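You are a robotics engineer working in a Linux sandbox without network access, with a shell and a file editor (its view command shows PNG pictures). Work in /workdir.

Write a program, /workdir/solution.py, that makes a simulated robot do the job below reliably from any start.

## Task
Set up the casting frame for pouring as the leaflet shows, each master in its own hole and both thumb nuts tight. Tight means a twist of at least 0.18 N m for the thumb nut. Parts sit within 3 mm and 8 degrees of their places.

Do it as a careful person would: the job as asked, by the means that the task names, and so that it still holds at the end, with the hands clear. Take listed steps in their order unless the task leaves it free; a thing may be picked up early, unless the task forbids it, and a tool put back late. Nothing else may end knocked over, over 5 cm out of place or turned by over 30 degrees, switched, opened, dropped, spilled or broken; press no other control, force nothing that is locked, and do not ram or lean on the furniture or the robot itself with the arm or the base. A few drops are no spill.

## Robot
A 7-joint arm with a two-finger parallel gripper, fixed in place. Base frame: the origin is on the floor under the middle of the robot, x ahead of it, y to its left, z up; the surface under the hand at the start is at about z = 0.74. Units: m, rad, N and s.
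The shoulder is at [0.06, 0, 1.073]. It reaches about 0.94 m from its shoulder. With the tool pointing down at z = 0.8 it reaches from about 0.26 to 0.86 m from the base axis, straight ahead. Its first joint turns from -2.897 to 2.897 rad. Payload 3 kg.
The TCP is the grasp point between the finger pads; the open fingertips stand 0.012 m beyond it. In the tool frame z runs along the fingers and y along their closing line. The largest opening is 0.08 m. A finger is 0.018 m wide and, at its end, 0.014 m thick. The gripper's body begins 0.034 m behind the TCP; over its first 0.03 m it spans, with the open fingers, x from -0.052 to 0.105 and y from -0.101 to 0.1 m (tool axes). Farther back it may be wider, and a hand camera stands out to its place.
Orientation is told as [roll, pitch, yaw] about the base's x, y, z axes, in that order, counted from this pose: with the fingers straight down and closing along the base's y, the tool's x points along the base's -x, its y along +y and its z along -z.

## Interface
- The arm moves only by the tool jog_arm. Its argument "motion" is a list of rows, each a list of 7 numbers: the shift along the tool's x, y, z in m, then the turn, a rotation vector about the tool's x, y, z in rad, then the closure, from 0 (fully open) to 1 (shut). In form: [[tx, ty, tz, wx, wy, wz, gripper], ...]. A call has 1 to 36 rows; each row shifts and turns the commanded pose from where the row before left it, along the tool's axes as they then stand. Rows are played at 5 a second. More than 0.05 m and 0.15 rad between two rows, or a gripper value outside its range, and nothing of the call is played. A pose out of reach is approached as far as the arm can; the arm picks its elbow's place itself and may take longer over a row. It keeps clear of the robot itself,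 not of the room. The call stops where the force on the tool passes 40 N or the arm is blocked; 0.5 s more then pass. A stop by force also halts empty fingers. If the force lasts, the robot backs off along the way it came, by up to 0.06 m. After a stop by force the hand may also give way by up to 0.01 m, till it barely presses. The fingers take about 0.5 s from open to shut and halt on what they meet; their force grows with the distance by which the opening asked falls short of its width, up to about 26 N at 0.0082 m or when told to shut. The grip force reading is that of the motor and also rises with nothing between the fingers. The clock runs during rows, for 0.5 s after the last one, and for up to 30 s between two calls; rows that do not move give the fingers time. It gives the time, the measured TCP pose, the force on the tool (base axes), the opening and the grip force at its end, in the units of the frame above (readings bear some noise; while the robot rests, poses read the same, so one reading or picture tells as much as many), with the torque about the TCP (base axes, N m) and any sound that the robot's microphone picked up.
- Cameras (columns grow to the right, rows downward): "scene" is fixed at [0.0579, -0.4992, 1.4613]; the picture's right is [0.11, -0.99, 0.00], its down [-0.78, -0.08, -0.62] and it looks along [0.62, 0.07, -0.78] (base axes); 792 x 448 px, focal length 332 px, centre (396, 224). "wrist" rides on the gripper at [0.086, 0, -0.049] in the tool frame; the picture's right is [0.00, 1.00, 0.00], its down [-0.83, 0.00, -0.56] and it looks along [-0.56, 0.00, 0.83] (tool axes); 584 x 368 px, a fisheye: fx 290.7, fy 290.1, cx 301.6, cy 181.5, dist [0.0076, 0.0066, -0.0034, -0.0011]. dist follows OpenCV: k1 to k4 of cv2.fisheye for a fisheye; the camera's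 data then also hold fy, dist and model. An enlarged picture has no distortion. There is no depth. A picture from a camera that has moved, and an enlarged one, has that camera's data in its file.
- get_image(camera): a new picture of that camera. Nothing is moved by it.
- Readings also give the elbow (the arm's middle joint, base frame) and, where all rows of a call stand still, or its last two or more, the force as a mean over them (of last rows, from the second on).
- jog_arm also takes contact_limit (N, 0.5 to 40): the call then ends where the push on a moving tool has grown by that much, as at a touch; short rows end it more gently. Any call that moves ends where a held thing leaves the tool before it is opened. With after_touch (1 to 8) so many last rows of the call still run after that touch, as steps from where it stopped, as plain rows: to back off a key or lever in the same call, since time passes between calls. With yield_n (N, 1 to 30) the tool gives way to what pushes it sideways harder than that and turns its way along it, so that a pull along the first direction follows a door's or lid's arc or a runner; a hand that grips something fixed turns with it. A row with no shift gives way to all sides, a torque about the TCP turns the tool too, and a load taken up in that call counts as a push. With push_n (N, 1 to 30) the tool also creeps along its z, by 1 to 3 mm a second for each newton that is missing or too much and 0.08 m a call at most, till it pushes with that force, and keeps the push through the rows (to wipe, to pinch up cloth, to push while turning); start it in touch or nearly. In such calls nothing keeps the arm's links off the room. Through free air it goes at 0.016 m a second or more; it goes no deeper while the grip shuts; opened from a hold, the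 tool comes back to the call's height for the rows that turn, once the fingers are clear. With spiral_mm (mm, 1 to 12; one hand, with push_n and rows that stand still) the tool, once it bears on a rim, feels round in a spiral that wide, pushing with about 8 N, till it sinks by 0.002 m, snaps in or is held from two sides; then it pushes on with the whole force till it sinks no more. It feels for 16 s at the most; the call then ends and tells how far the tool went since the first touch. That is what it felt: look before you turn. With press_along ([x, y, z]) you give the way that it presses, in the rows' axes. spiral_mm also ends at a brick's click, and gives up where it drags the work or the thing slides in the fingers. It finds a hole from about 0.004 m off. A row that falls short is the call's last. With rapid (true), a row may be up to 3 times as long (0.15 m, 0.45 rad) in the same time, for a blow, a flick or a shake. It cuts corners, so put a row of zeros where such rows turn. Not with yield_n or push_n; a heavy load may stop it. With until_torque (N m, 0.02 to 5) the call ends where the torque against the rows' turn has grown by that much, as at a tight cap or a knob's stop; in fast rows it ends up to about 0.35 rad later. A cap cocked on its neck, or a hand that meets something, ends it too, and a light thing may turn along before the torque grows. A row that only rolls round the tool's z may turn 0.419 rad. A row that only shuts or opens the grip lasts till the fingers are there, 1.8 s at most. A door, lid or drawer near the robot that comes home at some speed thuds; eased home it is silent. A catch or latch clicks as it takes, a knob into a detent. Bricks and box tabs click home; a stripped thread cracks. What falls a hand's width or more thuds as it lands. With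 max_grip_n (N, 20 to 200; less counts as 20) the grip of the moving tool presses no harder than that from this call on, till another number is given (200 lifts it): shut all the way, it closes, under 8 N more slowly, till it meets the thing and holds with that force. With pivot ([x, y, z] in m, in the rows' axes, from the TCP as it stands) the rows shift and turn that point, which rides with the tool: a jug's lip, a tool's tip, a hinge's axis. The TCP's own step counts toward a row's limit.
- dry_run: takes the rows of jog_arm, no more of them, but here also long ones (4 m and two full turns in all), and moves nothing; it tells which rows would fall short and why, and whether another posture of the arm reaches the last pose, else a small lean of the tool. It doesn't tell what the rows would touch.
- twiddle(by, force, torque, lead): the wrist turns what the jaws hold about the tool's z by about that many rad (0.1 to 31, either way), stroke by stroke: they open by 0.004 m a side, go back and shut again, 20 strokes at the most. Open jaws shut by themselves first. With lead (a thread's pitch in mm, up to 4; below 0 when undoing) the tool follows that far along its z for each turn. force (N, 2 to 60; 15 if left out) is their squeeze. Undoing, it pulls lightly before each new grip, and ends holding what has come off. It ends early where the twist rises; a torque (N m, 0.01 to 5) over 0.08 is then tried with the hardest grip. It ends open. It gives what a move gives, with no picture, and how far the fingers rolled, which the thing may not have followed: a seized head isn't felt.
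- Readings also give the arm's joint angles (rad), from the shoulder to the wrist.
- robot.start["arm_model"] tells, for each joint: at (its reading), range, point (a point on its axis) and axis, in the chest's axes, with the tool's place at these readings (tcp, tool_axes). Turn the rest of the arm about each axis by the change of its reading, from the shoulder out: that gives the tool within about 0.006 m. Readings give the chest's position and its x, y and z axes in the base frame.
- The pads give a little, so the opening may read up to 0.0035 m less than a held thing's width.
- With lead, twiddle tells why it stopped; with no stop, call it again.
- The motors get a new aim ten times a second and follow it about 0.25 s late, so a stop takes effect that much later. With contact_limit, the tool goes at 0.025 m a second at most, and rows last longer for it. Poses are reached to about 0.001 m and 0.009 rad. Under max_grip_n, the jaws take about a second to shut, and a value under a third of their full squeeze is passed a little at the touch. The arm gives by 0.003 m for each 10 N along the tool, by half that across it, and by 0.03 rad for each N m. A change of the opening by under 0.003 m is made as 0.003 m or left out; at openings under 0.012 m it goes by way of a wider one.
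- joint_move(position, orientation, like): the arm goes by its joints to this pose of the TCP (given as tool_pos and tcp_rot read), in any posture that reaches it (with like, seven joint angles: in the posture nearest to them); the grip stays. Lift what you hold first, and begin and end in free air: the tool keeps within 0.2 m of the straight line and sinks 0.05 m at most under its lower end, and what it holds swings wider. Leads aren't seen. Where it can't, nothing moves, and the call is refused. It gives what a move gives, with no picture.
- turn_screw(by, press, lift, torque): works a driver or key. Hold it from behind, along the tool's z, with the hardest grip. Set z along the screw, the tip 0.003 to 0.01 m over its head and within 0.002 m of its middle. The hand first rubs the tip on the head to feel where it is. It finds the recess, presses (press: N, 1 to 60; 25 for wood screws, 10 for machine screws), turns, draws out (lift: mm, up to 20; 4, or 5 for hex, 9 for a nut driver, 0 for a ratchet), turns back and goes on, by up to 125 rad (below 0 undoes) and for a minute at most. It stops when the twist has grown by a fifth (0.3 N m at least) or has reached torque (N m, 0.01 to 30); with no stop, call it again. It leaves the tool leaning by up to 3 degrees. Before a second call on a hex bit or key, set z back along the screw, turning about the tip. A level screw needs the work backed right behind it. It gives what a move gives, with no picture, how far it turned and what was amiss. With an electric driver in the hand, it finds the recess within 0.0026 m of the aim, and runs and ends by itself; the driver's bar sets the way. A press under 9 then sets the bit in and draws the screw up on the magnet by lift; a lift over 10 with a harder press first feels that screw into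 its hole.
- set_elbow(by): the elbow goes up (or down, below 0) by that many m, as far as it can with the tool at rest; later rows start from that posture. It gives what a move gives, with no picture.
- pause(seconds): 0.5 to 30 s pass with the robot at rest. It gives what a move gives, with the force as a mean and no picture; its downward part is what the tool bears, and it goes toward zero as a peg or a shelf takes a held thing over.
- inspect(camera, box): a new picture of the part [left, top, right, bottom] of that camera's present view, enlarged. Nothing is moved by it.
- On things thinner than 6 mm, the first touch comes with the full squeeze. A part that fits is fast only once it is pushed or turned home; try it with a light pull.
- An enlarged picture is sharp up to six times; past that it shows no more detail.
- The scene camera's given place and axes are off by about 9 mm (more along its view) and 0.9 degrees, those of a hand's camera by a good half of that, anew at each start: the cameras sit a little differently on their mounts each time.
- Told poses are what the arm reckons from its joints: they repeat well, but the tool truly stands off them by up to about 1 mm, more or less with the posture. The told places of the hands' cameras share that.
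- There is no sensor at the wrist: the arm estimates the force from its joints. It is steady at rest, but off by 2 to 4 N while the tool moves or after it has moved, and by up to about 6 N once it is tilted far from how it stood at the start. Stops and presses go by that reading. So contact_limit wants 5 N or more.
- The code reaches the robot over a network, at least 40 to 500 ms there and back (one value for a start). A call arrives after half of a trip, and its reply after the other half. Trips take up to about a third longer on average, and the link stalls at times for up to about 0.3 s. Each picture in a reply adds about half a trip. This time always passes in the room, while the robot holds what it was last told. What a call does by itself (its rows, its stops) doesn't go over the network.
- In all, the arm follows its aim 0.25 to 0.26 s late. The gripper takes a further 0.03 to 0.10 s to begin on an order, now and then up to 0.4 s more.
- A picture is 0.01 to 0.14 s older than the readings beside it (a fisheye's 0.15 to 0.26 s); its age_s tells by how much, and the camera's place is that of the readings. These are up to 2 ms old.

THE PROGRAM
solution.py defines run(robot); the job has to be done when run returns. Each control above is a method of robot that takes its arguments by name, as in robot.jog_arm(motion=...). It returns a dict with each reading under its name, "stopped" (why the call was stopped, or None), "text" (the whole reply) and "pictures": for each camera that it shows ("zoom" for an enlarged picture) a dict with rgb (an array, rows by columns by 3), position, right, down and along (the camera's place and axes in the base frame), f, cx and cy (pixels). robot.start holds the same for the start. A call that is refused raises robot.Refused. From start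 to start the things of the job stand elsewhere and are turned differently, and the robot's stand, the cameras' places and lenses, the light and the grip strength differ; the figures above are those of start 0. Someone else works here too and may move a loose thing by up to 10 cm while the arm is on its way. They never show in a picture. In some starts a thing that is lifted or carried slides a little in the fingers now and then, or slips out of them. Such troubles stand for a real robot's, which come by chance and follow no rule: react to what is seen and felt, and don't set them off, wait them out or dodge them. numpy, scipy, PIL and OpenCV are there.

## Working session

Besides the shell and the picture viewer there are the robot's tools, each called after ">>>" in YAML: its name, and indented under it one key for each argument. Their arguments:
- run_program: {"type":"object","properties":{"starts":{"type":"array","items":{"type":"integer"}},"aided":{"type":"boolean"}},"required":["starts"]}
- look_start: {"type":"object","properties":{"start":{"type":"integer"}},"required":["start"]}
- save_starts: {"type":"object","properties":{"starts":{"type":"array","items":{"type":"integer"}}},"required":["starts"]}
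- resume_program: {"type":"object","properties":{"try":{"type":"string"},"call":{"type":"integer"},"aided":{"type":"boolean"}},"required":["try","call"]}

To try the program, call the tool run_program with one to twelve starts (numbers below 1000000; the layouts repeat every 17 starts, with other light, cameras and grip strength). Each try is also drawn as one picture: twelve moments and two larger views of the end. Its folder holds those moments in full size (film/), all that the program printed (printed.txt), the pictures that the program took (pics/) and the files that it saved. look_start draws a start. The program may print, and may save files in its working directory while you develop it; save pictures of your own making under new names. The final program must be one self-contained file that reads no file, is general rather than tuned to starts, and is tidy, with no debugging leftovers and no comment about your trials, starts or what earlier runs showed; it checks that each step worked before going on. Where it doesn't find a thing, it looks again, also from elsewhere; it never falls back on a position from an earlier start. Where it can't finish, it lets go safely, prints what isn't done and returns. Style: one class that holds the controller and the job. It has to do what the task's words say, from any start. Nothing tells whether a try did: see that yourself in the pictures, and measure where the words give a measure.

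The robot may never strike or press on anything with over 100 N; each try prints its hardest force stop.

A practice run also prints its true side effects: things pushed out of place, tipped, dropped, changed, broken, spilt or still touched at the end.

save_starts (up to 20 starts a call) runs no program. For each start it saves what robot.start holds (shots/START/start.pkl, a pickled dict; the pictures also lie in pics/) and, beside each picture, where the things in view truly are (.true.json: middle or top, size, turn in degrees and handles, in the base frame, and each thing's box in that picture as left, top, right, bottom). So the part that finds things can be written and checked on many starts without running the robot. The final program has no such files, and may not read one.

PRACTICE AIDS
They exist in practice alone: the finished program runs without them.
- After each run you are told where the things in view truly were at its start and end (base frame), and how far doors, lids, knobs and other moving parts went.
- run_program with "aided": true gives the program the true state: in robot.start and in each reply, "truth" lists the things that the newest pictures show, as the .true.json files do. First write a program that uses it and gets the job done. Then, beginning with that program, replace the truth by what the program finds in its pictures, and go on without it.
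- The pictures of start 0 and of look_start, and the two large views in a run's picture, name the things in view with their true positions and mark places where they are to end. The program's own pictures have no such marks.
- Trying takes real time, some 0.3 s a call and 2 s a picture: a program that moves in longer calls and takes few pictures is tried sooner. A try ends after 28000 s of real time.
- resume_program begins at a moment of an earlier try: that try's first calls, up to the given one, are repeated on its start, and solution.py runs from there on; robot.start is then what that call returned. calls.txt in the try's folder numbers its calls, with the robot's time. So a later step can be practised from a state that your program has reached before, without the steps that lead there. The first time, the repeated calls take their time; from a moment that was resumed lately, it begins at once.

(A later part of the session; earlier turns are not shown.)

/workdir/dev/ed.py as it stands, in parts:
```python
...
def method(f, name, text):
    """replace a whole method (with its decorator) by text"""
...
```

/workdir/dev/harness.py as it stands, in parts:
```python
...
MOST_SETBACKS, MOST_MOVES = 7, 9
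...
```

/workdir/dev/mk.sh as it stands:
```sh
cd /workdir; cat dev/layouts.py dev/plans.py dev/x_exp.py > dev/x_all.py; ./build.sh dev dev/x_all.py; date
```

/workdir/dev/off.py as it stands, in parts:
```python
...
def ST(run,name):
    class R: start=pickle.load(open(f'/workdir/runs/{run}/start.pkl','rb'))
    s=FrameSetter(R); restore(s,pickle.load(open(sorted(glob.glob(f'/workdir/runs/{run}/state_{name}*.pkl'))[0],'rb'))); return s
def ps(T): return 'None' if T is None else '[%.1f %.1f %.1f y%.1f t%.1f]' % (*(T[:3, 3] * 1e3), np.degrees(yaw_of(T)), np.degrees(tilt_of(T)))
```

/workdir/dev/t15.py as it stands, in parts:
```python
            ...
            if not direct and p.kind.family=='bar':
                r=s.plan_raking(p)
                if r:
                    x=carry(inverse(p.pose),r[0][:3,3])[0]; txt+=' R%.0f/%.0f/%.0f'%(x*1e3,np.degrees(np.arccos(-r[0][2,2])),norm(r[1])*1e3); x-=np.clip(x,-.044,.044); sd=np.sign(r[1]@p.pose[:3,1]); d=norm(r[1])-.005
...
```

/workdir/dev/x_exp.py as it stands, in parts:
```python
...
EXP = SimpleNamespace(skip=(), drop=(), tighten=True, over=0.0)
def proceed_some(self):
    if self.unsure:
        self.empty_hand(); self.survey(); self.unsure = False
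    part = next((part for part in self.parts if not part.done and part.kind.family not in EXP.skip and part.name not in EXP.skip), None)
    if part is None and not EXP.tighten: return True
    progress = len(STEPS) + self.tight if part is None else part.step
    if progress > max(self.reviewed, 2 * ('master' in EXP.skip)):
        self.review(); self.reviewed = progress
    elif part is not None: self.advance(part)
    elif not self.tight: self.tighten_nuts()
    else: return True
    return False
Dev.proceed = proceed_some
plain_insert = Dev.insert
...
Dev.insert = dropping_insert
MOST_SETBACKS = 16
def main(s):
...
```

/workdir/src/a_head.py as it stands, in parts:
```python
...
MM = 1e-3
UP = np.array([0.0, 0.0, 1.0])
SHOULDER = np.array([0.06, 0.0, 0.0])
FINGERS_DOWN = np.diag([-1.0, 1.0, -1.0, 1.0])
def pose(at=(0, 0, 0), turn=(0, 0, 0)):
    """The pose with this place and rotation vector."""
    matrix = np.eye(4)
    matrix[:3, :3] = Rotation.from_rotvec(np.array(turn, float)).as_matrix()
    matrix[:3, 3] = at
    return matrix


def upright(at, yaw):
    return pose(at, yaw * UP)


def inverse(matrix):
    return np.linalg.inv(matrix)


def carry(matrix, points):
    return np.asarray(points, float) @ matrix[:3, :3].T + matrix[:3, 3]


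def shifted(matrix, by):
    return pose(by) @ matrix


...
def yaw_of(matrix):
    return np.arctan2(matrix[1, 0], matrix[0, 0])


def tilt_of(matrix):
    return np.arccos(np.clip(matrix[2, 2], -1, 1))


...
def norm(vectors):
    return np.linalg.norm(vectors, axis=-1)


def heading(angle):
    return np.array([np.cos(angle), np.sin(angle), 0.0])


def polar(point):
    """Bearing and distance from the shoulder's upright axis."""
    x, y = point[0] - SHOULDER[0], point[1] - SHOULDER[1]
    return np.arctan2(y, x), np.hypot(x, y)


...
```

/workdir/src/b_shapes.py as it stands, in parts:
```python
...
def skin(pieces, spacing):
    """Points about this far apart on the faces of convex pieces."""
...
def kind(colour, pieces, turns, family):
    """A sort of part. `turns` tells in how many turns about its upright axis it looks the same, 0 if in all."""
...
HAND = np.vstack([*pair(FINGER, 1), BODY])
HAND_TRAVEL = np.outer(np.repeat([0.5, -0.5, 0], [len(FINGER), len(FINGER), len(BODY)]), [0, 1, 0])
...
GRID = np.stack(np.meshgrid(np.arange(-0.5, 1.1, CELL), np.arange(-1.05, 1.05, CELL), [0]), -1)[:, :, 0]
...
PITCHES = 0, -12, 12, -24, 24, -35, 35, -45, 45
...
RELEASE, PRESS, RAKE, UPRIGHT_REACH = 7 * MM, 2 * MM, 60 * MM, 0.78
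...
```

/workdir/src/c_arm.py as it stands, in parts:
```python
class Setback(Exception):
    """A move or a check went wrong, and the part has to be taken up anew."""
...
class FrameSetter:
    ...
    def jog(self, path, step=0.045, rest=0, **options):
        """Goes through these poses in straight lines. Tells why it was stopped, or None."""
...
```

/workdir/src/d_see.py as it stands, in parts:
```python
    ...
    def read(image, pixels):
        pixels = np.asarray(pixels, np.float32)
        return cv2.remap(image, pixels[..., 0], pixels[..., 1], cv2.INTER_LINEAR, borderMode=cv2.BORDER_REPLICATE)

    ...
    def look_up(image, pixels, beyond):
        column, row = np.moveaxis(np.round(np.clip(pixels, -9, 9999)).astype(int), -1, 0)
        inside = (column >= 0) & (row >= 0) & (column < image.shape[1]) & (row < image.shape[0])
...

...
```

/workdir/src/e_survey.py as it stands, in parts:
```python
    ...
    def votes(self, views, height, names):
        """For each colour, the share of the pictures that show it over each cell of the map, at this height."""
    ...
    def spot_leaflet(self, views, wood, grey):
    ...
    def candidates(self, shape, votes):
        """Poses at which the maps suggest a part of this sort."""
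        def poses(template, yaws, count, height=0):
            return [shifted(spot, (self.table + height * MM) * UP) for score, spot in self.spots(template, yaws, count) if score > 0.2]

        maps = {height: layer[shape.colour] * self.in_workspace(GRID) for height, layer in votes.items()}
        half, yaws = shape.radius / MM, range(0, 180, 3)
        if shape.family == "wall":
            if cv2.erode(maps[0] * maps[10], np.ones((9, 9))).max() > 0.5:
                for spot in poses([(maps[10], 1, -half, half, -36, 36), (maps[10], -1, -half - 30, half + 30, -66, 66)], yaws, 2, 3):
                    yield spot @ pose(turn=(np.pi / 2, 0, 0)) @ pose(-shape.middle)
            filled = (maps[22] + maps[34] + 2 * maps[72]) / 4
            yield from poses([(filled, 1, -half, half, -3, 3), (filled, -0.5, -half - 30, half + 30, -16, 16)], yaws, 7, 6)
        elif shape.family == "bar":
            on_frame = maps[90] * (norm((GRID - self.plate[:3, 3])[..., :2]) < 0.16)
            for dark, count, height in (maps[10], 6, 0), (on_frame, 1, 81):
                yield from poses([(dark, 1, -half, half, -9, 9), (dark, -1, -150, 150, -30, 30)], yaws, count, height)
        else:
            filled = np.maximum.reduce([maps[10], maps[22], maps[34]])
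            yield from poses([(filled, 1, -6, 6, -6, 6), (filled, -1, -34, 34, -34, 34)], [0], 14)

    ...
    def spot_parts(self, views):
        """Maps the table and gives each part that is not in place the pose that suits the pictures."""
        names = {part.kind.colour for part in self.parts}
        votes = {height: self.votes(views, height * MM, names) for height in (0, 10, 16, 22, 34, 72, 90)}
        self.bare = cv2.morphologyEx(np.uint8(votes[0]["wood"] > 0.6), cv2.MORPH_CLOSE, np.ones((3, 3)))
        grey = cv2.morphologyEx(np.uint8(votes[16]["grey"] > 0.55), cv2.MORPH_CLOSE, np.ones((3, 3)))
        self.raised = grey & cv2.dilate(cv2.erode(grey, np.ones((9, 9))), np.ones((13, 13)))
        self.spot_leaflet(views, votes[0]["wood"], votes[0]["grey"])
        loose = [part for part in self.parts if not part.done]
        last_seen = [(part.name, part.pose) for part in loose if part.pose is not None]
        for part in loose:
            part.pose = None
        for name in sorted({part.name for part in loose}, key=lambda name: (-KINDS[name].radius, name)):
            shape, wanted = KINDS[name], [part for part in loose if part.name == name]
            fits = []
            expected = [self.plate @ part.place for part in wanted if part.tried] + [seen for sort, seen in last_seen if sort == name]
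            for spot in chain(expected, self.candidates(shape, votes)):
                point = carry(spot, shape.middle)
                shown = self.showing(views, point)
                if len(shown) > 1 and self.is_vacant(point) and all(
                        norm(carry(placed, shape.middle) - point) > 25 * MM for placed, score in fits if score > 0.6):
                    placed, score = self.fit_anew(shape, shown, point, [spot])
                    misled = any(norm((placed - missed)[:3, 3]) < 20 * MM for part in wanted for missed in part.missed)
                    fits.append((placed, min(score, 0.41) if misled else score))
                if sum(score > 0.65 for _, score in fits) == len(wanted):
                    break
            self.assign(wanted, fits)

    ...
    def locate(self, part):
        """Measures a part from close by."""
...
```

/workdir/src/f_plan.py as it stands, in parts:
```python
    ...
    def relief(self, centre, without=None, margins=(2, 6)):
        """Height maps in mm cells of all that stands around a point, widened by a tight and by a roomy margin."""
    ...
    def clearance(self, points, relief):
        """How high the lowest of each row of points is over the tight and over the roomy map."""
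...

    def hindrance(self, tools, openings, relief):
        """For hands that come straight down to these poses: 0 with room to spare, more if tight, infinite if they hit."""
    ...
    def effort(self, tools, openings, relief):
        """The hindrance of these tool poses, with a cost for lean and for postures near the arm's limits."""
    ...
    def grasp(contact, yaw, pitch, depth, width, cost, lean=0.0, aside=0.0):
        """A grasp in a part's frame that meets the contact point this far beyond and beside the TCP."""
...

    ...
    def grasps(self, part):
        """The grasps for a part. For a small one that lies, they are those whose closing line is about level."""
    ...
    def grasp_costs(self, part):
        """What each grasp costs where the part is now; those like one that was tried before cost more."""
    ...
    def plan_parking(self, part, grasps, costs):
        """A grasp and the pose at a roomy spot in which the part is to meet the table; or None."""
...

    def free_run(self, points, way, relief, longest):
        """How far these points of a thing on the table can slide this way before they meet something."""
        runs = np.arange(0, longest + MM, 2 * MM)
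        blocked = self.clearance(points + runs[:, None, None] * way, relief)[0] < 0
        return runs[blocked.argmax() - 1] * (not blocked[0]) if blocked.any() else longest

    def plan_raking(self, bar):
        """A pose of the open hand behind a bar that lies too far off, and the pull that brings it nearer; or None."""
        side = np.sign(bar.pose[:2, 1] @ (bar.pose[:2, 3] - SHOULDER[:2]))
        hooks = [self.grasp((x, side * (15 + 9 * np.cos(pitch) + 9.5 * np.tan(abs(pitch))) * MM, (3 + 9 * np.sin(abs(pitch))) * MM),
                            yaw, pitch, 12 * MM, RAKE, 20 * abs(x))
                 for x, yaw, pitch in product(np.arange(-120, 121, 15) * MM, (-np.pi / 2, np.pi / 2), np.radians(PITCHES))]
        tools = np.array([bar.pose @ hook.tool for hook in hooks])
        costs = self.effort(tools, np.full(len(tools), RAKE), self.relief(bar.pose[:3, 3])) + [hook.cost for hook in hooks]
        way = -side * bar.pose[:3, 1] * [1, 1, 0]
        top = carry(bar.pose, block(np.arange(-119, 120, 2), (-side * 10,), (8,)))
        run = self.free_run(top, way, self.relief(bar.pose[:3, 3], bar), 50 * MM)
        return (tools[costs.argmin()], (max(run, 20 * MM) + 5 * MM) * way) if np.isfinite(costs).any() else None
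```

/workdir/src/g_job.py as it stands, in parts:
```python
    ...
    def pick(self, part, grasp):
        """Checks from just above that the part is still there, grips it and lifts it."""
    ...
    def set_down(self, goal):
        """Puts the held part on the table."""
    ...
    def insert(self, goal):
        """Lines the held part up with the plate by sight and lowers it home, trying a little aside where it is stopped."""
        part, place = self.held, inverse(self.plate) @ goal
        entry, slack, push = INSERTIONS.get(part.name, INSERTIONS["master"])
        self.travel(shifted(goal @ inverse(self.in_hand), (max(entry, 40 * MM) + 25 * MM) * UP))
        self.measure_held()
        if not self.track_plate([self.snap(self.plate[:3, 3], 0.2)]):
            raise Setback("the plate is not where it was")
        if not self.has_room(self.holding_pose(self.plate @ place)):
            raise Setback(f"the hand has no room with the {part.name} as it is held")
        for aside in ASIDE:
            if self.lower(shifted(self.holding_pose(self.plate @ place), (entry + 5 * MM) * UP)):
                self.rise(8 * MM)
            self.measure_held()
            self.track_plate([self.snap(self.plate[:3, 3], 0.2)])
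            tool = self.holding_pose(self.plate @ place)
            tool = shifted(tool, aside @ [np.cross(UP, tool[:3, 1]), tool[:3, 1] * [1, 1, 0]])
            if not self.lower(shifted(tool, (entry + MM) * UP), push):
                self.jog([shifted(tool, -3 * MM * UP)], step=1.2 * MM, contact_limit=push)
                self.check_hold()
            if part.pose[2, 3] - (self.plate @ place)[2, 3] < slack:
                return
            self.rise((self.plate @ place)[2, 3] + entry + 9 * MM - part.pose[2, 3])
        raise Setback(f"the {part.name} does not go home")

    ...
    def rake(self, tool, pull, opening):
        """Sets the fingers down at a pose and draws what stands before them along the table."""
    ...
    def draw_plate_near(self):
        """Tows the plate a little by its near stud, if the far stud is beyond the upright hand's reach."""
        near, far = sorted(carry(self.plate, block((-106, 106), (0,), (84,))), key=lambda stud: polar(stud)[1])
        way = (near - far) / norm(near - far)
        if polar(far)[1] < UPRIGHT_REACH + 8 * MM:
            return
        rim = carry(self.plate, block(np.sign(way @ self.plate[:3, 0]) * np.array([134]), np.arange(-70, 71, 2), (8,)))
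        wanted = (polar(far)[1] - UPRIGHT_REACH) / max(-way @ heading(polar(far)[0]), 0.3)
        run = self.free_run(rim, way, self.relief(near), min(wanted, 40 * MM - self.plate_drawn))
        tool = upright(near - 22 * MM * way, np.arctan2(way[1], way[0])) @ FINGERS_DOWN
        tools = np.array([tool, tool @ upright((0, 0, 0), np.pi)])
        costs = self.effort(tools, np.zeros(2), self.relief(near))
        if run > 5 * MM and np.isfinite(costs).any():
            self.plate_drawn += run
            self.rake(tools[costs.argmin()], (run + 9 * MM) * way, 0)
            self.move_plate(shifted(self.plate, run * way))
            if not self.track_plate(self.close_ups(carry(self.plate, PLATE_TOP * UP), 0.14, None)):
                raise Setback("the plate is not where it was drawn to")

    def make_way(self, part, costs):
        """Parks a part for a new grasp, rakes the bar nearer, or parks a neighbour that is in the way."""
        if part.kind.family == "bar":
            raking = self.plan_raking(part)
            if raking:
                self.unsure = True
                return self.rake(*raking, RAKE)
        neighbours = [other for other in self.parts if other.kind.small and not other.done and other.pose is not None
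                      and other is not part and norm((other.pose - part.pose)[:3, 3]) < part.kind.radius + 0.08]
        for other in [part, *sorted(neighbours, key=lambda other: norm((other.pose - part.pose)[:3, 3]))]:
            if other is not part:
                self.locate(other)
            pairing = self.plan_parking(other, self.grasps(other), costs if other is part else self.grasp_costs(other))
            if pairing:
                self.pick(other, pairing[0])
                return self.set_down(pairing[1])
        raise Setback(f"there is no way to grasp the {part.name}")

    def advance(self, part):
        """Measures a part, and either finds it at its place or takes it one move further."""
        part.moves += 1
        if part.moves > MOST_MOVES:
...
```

View /workdir/m.png

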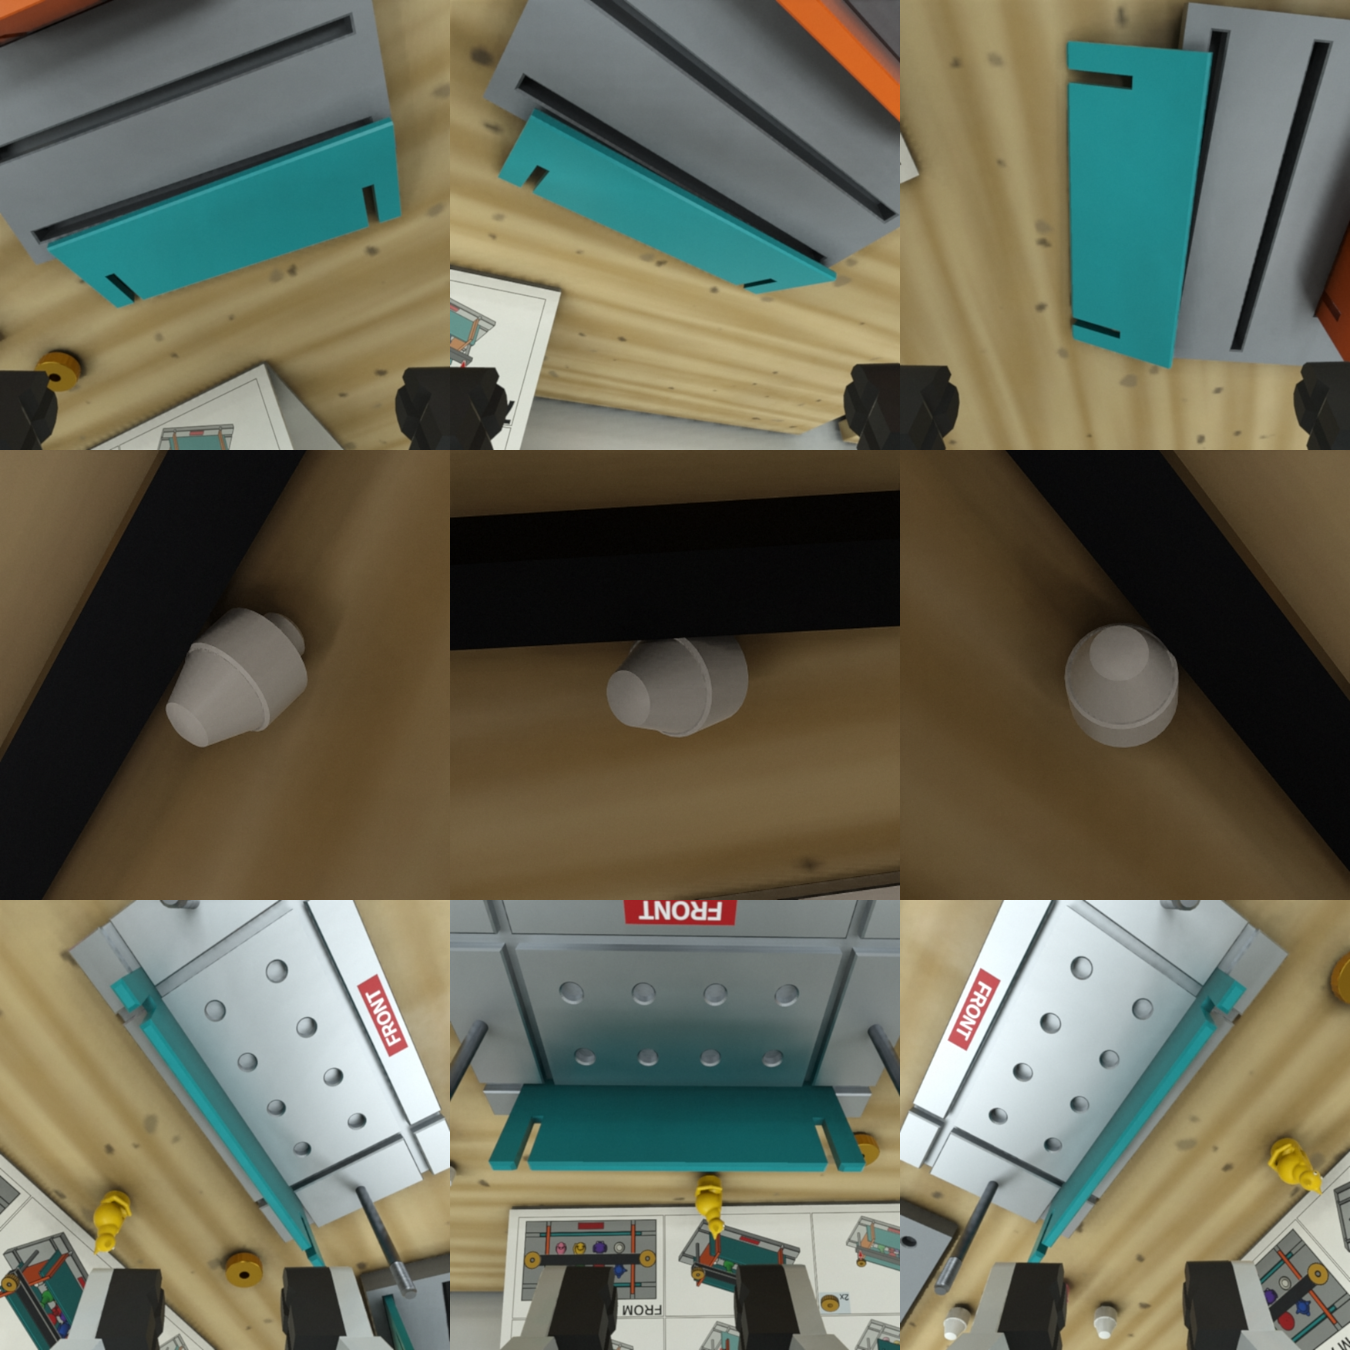

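```bash
cd /workdir && python3 - <<'E'
import sys; sys.path.insert(0,'/workdir/dev'); from ed import *
method('f_plan.py','free_run','''
    def free_run(self, points, way, relief, longest):
        """How far these points of a thing can slide this way before they meet something that they don't touch yet."""
        runs = np.arange(0, longest + MM, 2 * MM)
        touching = self.clearance((points + runs[:, None, None] * way)[:, :, None], relief)[0] < 0
        blocked = (touching & ~touching[0]).any(1)
        return runs[blocked.argmax() - 1] if blocked.any() else longest

    def hooks(self, points, middle, yaw, opening):
        """Poses of the fingers just behind these points of a thing, from which they would draw it along a heading."""
        along, across, height = carry(inverse(upright((*middle[:2], self.table), yaw)), points).T
        hooks = []
        for aside, lift, pitch in product(np.arange(-120, 121, 15) * MM if opening else [0], np.arange(3 * MM, height.max(), 4 * MM),
                                          np.radians(PITCHES[::2])):
            met = (np.abs(across - aside) < opening / 2 + 14 * MM) & (height > lift + 2 * MM)
            if met.any():
                behind = ((height - lift) * np.tan(pitch) - along)[met].max() + 7 * MM
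                edge = carry(upright((*middle[:2], self.table), yaw), (-behind, aside, lift))
                hooks += [self.grasp(edge, yaw + turn, side * pitch, 12 * MM, opening, 20 * abs(aside) + 80 * lift, aside=side * 9 * MM)
                          for side, turn in ((1, 0), (-1, np.pi))]
        return hooks
''')
method('f_plan.py','plan_raking','''
    def plan_raking(self, part):
        """A pose behind a loose part, the pull that draws it nearer and into the open, and the fingers' opening; or None."""
        shape = part.kind
        if tilt_of(part.pose) < 0.5 and part.pose[2, 3] > self.table + 3 * MM:
            return None
        middle, points = carry(part.pose, shape.middle), carry(part.pose, shape.skin[::len(shape.skin) // 1500 + 1])
        everything, others = self.relief(middle), self.relief(middle, part)
        room = np.minimum(cv2.distanceTransform(np.uint8(others[1][0] < self.table + MM), cv2.DIST_L2, 5) * MM, 0.04)
        pulls = []
        for yaw in yaw_of(part.pose) + np.radians(np.arange(0, 360, 15 if shape.small else 90)):
            run = self.free_run(points[points[:, 2] > self.table + MM], heading(yaw), others, 50 * MM)
            ends = points + run * heading(yaw)
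            merit = self.look_up(room, (ends - others[0])[:, :2] / MM, 0).mean() - max(0, abs(polar(ends.mean(0))[1] - 0.58) - 0.12)
            if run > 12 * MM:
                pulls.append((merit, yaw, (run + 7 * MM) * heading(yaw)))
        for _, yaw, pull in sorted(pulls, key=lambda pull: -pull[0])[:len(pulls) // 2 + 1]:
            opening = RAKE * (np.ptp(points @ heading(yaw + np.pi / 2)) > 0.1)
            hooks = self.hooks(points, middle, yaw, opening)
            tools, openings = np.array([hook.tool for hook in hooks]), np.full(len(hooks), opening)
            costs = self.effort(tools, openings, everything) + [hook.cost for hook in hooks]
            for share in 0.2, 0.4, 0.6, 0.8, 1:
                costs += self.hindrance(shifted(tools, share * pull), openings, others) / 5
            if np.isfinite(costs).any():
                return tools[costs.argmin()], pull, opening
        return None
''')
method('g_job.py','make_way','''
    def make_way(self, part, costs):
        """Parks a part for a new grasp, or parks a neighbour that is in the way, or rakes the part into the open."""
        def distance(other):
            return norm(carry(part.pose, part.kind.skin) - carry(other.pose, other.kind.middle)).min()

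        raking = self.plan_raking(part)
        neighbours = [other for other in self.parts if other.kind.small and not other.done and other.pose is not None
                      and other is not part and distance(other) < 0.07 and (part.kind.small or not raking)]
        for other in [part, *sorted(neighbours, key=distance)]:
            if other is not part:
                self.locate(other)
            pairing = self.plan_parking(other, self.grasps(other), costs if other is part else self.grasp_costs(other))
            if pairing:
                self.pick(other, pairing[0])
                return self.set_down(pairing[1])
        if not raking:
            raise Setback(f"there is no way to grasp the {part.name}")
        self.rake(*raking)
        self.unsure = True
''')
sub('g_job.py','self.jog([shifted(tool, -3 * MM * UP)], step=1.2 * MM, contact_limit=push)','self.jog([shifted(tool, -8 * MM * UP)], step=1.2 * MM, contact_limit=push)')
E
cat > dev/t36.py <<'E'
from off import *
ims=[]
for run,idx in ('018_start5',9),('018_start8',0),('017_start7',4):
    f=sorted(glob.glob(f'../runs/{run}/state_*_plan_placing.pkl'))[-1]; s=ST(run,f.split('state_')[1][:-4]); p=s.parts[idx]; t0=time.time()
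    r=s.plan_raking(p); print(run,p.name,ps(p.pose),'%.1fs'%(time.time()-t0), r and (ps(r[0]@FINGERS_DOWN),r[1]*1e3,r[2]))
    o,m=s.relief(carry(p.pose,p.kind.middle),margins=(0,)); im=cv2.applyColorMap(np.uint8(np.clip((m[0]-s.table)*4000,0,255)),cv2.COLORMAP_VIRIDIS)
    if r:
        for T,c in (r[0],(0,0,255)),(shifted(r[0],r[1]),(255,255,255)):
            P=carry(T,HAND+r[2]*HAND_TRAVEL); P=P[P[:,2]<s.table+.04]
            for q in P: im[int((q[1]-o[1])*1e3),int((q[0]-o[0])*1e3)]=c
    ims.append(cv2.resize(im[100:400,100:400].transpose(1,0,2)[::-1,::-1],None,fx=2,fy=2,interpolation=0))
cv2.imwrite('../m.png',np.hstack(ims))
E
cd dev; python3 t36.py; python3 - <<'E'
t=open('t15.py').read()
t=t.replace("r=s.plan_raking(p)\n","r=s.plan_raking(p); print('   ',r and (ps(r[0]@FINGERS_DOWN),r[1]*1e3,r[2]))\n")
open('t15.py','w').write(t)
E
ONLY=clamp python3 t15.py 2 4 7 13 14
```

```text
018_start5 long wall [707.2 326.7 769.9 y79.4 t110.7] 0.1s ('[760.5 428.8 769.9 y79.4 t24.0]', array([-10.45, -56.03,   0.  ]), np.float64(0.0))
018_start8 cone [759.5 405.8 742.8 y6.2 t47.1] 0.1s ('[762.5 366.3 766.7 y96.2 t0.0]', array([-6.12, 56.67,  0.  ]), np.float64(0.0))
017_start7 cone [856.5 -384.4 749.7 y-92.8 t88.8] 0.2s None
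    ('[834.5 -364.0 757.6 y-8.0 t24.0]', array([-56.45,   7.93,   0.  ]), np.float64(0.06))
2 1s clamp R-60/24/57 -2/12/20
    ('[825.1 -298.8 756.6 y-23.0 t12.0]', array([-52.47,  22.27,   0.  ]), np.float64(0.06))
4 1s clamp R-0/12/57 0/0/20
    ('[776.9 -464.9 757.6 y-15.0 t24.0]', array([-55.06,  14.75,   0.  ]), np.float64(0.06))
7 1s clamp R-75/24/57 -2/12/20
    ('[830.5 -391.3 762.0 y-41.0 t35.0]', array([-43.02,  37.4 ,   0.  ]), np.float64(0.06))
13 1s clamp R15/35/57 0/0/20
    ('[789.8 -437.1 757.6 y-12.0 t24.0]', array([-55.75,  11.85,   0.  ]), np.float64(0.06))
14 1s clamp R0/24/57 0/0/20
{('clamp bar', None): 196}
```

View /workdir/m.png

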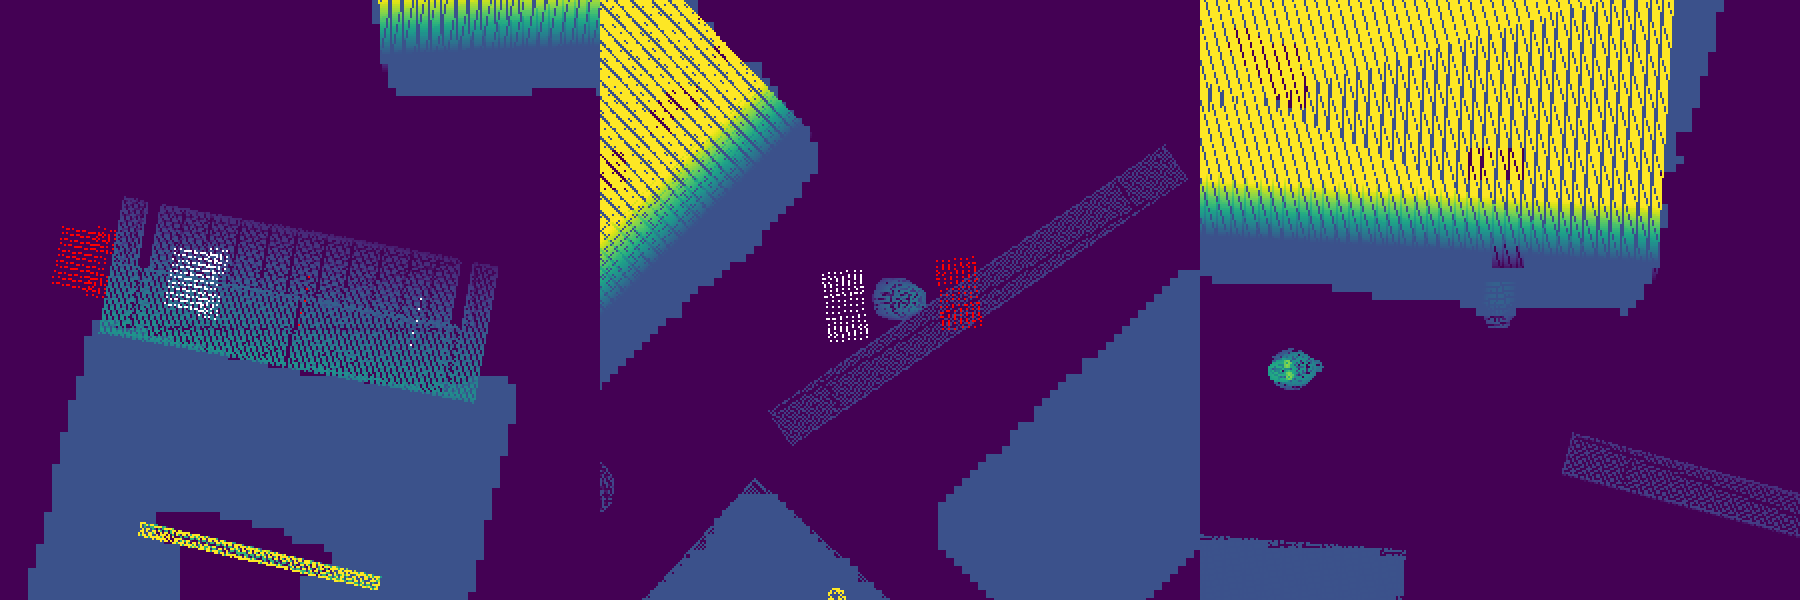

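```bash
cd /workdir && python3 - <<'E'
import sys; sys.path.insert(0,'/workdir/dev'); from ed import *
sub('e_survey.py','''        self.raised = grey & cv2.dilate(cv2.erode(grey, np.ones((9, 9))), np.ones((13, 13)))
        self.spot_leaflet(views, votes[0]["wood"], votes[0]["grey"])
''','''        self.spot_leaflet(views, votes[0]["wood"], votes[0]["grey"])
        self.raised = grey & cv2.dilate(cv2.erode(grey, np.ones((9, 9))), np.ones((13, 13))) & self.off_leaflet(GRID, 35 * MM)
''')
method('e_survey.py','in_workspace','''
    def off_leaflet(self, points, margin):
        """Whether points are this far before or beside the leaflet."""
        if self.leaflet is None:
            return True
        x, y, _ = np.moveaxis(carry(inverse(self.leaflet), points), -1, 0)
        return (np.abs(x) > 0.21 + margin) | (y < -margin)

    def in_workspace(self, points):
        return (norm((points - SHOULDER)[..., :2]) < 0.97) & self.off_leaflet(points, 0)
''')
t=open('/workdir/dev/x_exp.py').read()
t=t.replace("part.name not in EXP.skip), None)","part.name not in EXP.skip and getattr(part, 'noway', 0) < 2 and part.moves < 12), None)")
t=t.replace("    elif part is not None: self.advance(part)\n","""    elif part is not None:
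        try: self.advance(part)
        except Setback as e:
            part.noway = getattr(part, 'noway', 0) + ('no way' in str(e)); raise
""")
t=t.replace("MOST_SETBACKS = 16","MOST_SETBACKS, MOST_MOVES = 25, 14")
open('/workdir/dev/x_exp.py','w').write(t)
E
cd dev; python3 t22.py 017_start7:230 018_start8:118; cd ..; sh dev/mk.sh
```

```text
017_start7:230 plate [0.1 0.2 0.0 y-0.0 t0.0]
  17s ['cone off 5 tilt 5']
018_start8:118 plate [0.4 0.4 0.0 y0.0 t0.0]
  18s []
1866 solution.py
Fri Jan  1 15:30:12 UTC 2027
```

View /workdir/m.png

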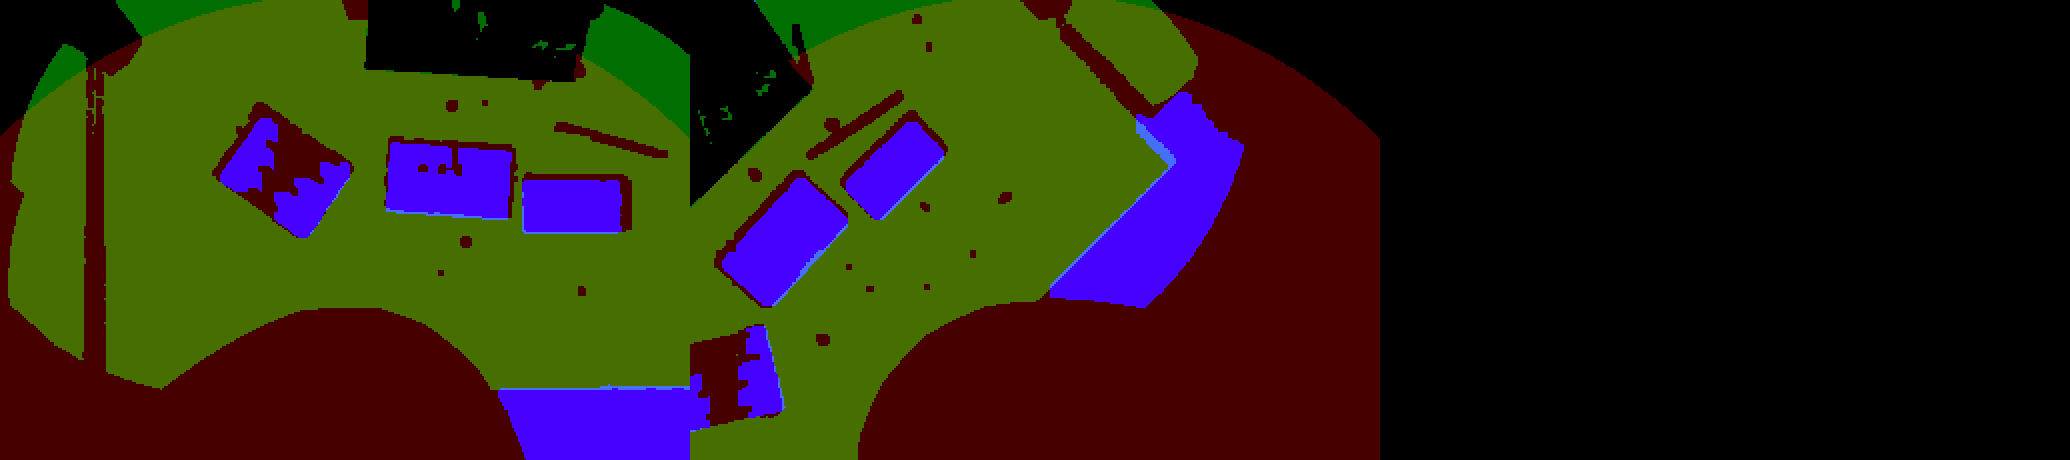

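>>> run_program:
  starts: [5,8]
  aided: true

```text
start 5: the program ran to its end; ended at 1982 s after 819 calls; force stops 0; side effects: none; picture: runs/019_start5/film.png
truly, at the start (base frame, m): casting plate middle [0.662, 0.012, 0.794], turned -90.0 degrees; locating cone middle [0.808, -0.177, 0.754], turned -7.0 degrees; owl master middle [0.711, -0.381, 0.77], turned -104.0 degrees; cat master middle [0.82, 0.038, 0.768], turned 178.0 degrees; rabbit master middle [0.754, -0.172, 0.767], turned 79.0 degrees; penguin master middle [0.521, -0.36, 0.767], turned -77.0 degrees; mushroom master middle [0.522, 0.008, 0.765], turned -35.0 degrees; pawn master middle [0.516, -0.064, 0.769], turned -99.0 degrees; locating cone middle [0.698, -0.251, 0.754], turned -103.0 degrees; long wall middle [0.659, 0.33, 0.782], turned -103.0 degrees; short wall middle [0.566, 0.351, 0.782], turned -103.0 degrees; long wall middle [0.706, 0.319, 0.782], turned -103.0 degrees; short wall middle [0.612, 0.34, 0.782], turned -103.0 degrees; clamp bar middle [0.434, -0.218, 0.746], turned 52.0 degrees; thumb nut middle [0.776, 0.149, 0.747], turned 65.0 degrees; thumb nut middle [0.552, 0.109, 0.747], turned -62.0 degrees
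truly, at the end (base frame, m): casting plate middle [0.662, 0.012, 0.794], turned -90.0 degrees; locating cone middle [0.808, -0.177, 0.754], turned -7.0 degrees; owl master middle [0.711, -0.381, 0.77], turned -104.0 degrees; cat master middle [0.82, 0.038, 0.768], turned 178.0 degrees; rabbit master middle [0.754, -0.172, 0.767], turned 79.0 degrees; penguin master middle [0.521, -0.36, 0.767], turned -77.0 degrees; mushroom master middle [0.522, 0.008, 0.765], turned -35.0 degrees; pawn master middle [0.516, -0.064, 0.769], turned -99.0 degrees; locating cone middle [0.698, -0.251, 0.754], turned -103.0 degrees; long wall middle [0.707, 0.011, 0.785], turned -90.0 degrees; short wall middle [0.597, 0.382, 0.785], turned -103.0 degrees; long wall middle [0.729, 0.329, 0.76], turned -103.0 degrees; short wall middle [0.616, 0.339, 0.782], turned -103.0 degrees; clamp bar middle [0.434, -0.218, 0.746], turned 52.0 degrees; thumb nut middle [0.776, 0.149, 0.747], turned 65.0 degrees; thumb nut middle [0.552, 0.109, 0.747], turned -62.0 degrees
Trying again: the long wall slipped out of the fingers.
Trying again: the long wall slipped out of the fingers.
Trying again: the long wall is not where it was.
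Trying again: the long wall is not where it was.
Trying again: the long wall is not where it was.
Trying again: the long wall is not where it was.
Trying again: the long wall is not where it was.
Trying again: the long wall is not where it was.
Trying again: the long wall is not where it was.
Trying again: the long wall is not where it was.
Trying again: the long wall is not where it was.
Trying again: the long wall is not where it was.
Trying again: the long wall is not where it was.
Trying again: the short wall slipped out of the fingers.
Trying again: the fingers missed the short wall.
Trying again: the short wall is not where it was.
Trying again: the short wall is not where it was.
Trying again: the short wall is not where it was.
Trying again: the short wall is not where it was.
Trying again: the short wall is not where it was.
Trying again: the short wall is not where it was.
Trying again: the short wall is not where it was.
Trying again: the short wall is not where it was.
Trying again: the short wall is not where it was.
Trying again: the short wall is not where it was.
Stopped, since there were too many setbacks. Not done: placing the cone, placing the mushroom, placing the penguin, placing the pawn, placing the cone, placing the rabbit, placing the owl, placing the cat, placing the long wall, placing the short wall, placing the short wall, placing the clamp bar, placing the thumb nut, placing the thumb nut, tightening the nuts.

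start 8: the program ran to its end; ended at 2276 s after 1134 calls; force stops 0; side effects: none; picture: runs/019_start8/film.png
truly, at the start (base frame, m): casting plate middle [0.532, 0.5, 0.794], turned -42.0 degrees; locating cone middle [0.73, 0.479, 0.754], turned 5.0 degrees; owl master middle [0.913, 0.214, 0.77], turned -169.0 degrees; cat master middle [0.483, 0.373, 0.768], turned 2.0 degrees; rabbit master middle [0.598, 0.212, 0.749], turned -4.0 degrees; penguin master middle [0.443, 0.214, 0.767], turned 160.0 degrees; mushroom master middle [0.508, 0.123, 0.765], turned -82.0 degrees; pawn master middle [0.439, 0.328, 0.769], turned 47.0 degrees; locating cone middle [0.615, 0.065, 0.754], turned 122.0 degrees; long wall middle [0.283, 0.628, 0.782], turned -77.0 degrees; short wall middle [0.19, 0.606, 0.782], turned -77.0 degrees; long wall middle [0.33, 0.639, 0.782], turned -77.0 degrees; short wall middle [0.236, 0.617, 0.782], turned -77.0 degrees; clamp bar middle [0.761, 0.357, 0.746], turned -56.0 degrees; thumb nut middle [0.665, 0.555, 0.747], turned -135.0 degrees; thumb nut middle [0.338, 0.422, 0.747], turned 28.0 degrees
truly, at the end (base frame, m): casting plate middle [0.532, 0.5, 0.794], turned -42.0 degrees; locating cone middle [0.738, 0.517, 0.75], turned -5.0 degrees; owl master middle [0.933, 0.248, 0.751], turned -156.0 degrees; cat master middle [0.534, 0.473, 0.777], turned -42.0 degrees; rabbit master middle [0.56, 0.451, 0.776], turned -42.0 degrees; penguin master middle [0.506, 0.552, 0.777], turned -42.0 degrees; pawn master middle [0.439, 0.328, 0.769], turned 47.0 degrees; locating cone middle [0.586, 0.478, 0.764], turned 162.0 degrees; long wall middle [0.283, 0.628, 0.782], turned -77.0 degrees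; short wall middle [0.19, 0.606, 0.782], turned -77.0 degrees; long wall middle [0.33, 0.639, 0.782], turned -77.0 degrees; short wall middle [0.236, 0.617, 0.782], turned -77.0 degrees; clamp bar middle [0.761, 0.357, 0.746], turned -56.0 degrees; thumb nut middle [0.665, 0.555, 0.747], turned -135.0 degrees; thumb nut middle [0.338, 0.422, 0.747], turned 28.0 degrees; master holder middle [0.678, 0.28, 0.748], turned -45.0 degrees
Trying again: the cone slipped out of the fingers.
Trying again: the penguin slipped out of the fingers.
Trying again: the penguin is not where it was.
Trying again: the cone is not where it was.
Trying again: the cone is not where it was.
Trying again: the cone is not where it was.
Trying again: the cone is not where it was.
Trying again: the cone is not where it was.
Trying again: the cone is not where it was.
Trying again: the cone is not where it was.
Trying again: the cone is not where it was.
Trying again: the cone is not where it was.
Trying again: the cone is not where it was.
Trying again: the cone is not where it was.
Trying again: the cone is not where it was.
Trying again: the rabbit is not where it was.
Trying again: the rabbit slipped out of the fingers.
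Trying again: the owl slipped out of the fingers.
Trying again: there is no way to grasp the owl.
Trying again: there is no way to grasp the owl.
Trying again: the cat slipped out of the fingers.
The casting frame is set up.
```

```bash
cd /workdir && ls runs | tail -8 && wc -l src/*.py && cat src/a_head.py
```

```text
016_start2
016_start3
017_start2
017_start7
018_start5
018_start8
019_start5
019_start8
   98 src/a_head.py
  199 src/b_shapes.py
  150 src/c_arm.py
  337 src/d_see.py
  254 src/e_survey.py
  277 src/f_plan.py
  429 src/g_job.py
 1744 total
"""Sets up the casting frame: masters, walls, clamp bar and thumb nuts, in the leaflet's order.

Every part is measured by fitting its shape to the wrist camera's pictures: on the table, in the
fingers and at its place. Poses are 4 x 4 matrices in m; the parts' dimensions are given in mm.
"""
from itertools import chain, islice, product
from types import SimpleNamespace

import cv2
import numpy as np
from scipy import ndimage
from scipy.spatial import ConvexHull, cKDTree
from scipy.spatial.transform import Rotation

MM = 1e-3
UP = np.array([0.0, 0.0, 1.0])
SHOULDER = np.array([0.06, 0.0, 0.0])
FINGERS_DOWN = np.diag([-1.0, 1.0, -1.0, 1.0])


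def pose(at=(0, 0, 0), turn=(0, 0, 0)):
    """The pose with this place and rotation vector."""
    matrix = np.eye(4)
    matrix[:3, :3] = Rotation.from_rotvec(np.array(turn, float)).as_matrix()
    matrix[:3, 3] = at
    return matrix


def upright(at, yaw):
    return pose(at, yaw * UP)


def inverse(matrix):
    return np.linalg.inv(matrix)


def carry(matrix, points):
    return np.asarray(points, float) @ matrix[:3, :3].T + matrix[:3, 3]


def shifted(matrix, by):
    return pose(by) @ matrix


def about(point, turn):
    """The move that turns things about a point."""
    return pose(point, turn) @ pose(-np.asarray(point))


def turn_of(matrix):
    return Rotation.from_matrix(matrix[..., :3, :3]).as_rotvec()


def yaw_of(matrix):
    return np.arctan2(matrix[1, 0], matrix[0, 0])


def tilt_of(matrix):
    return np.arccos(np.clip(matrix[2, 2], -1, 1))


def wrap(angle):
    return (angle + np.pi) % (2 * np.pi) - np.pi


def norm(vectors):
    return np.linalg.norm(vectors, axis=-1)


def heading(angle):
    return np.array([np.cos(angle), np.sin(angle), 0.0])


def polar(point):
    """Bearing and distance from the shoulder's upright axis."""
    x, y = point[0] - SHOULDER[0], point[1] - SHOULDER[1]
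    return np.arctan2(y, x), np.hypot(x, y)


def to_course(tool):
    """A tool pose as bearing, distance, height, lean (two numbers) and roll, in which paths are drawn."""
    bearing, distance = polar(tool[:3, 3])
    local = upright((0, 0, 0), -bearing) @ tool @ FINGERS_DOWN
    axis = np.cross(UP, local[:3, 2])
    lean = axis / max(norm(axis), 1e-9) * tilt_of(local)
    roll = yaw_of(pose(turn=-lean) @ local)
    return np.array([bearing, distance, tool[2, 3], lean[0], lean[1], wrap(roll - MID_ROLL) + MID_ROLL])


def from_course(course):
    bearing, distance, height, side, forward, roll = course
    return (upright(SHOULDER + distance * heading(bearing) + height * UP, bearing)
            @ pose(turn=(side, forward, 0)) @ upright((0, 0, 0), roll) @ FINGERS_DOWN)


MID_ROLL = 0.785
CAMERA = pose((0.086, 0, -0.049))
CAMERA[:3, :3] = np.array([[0, -0.8277, -0.5611], [1, 0, 0], [0, -0.5611, 0.8277]]) / np.hypot(0.8277, 0.5611)
```

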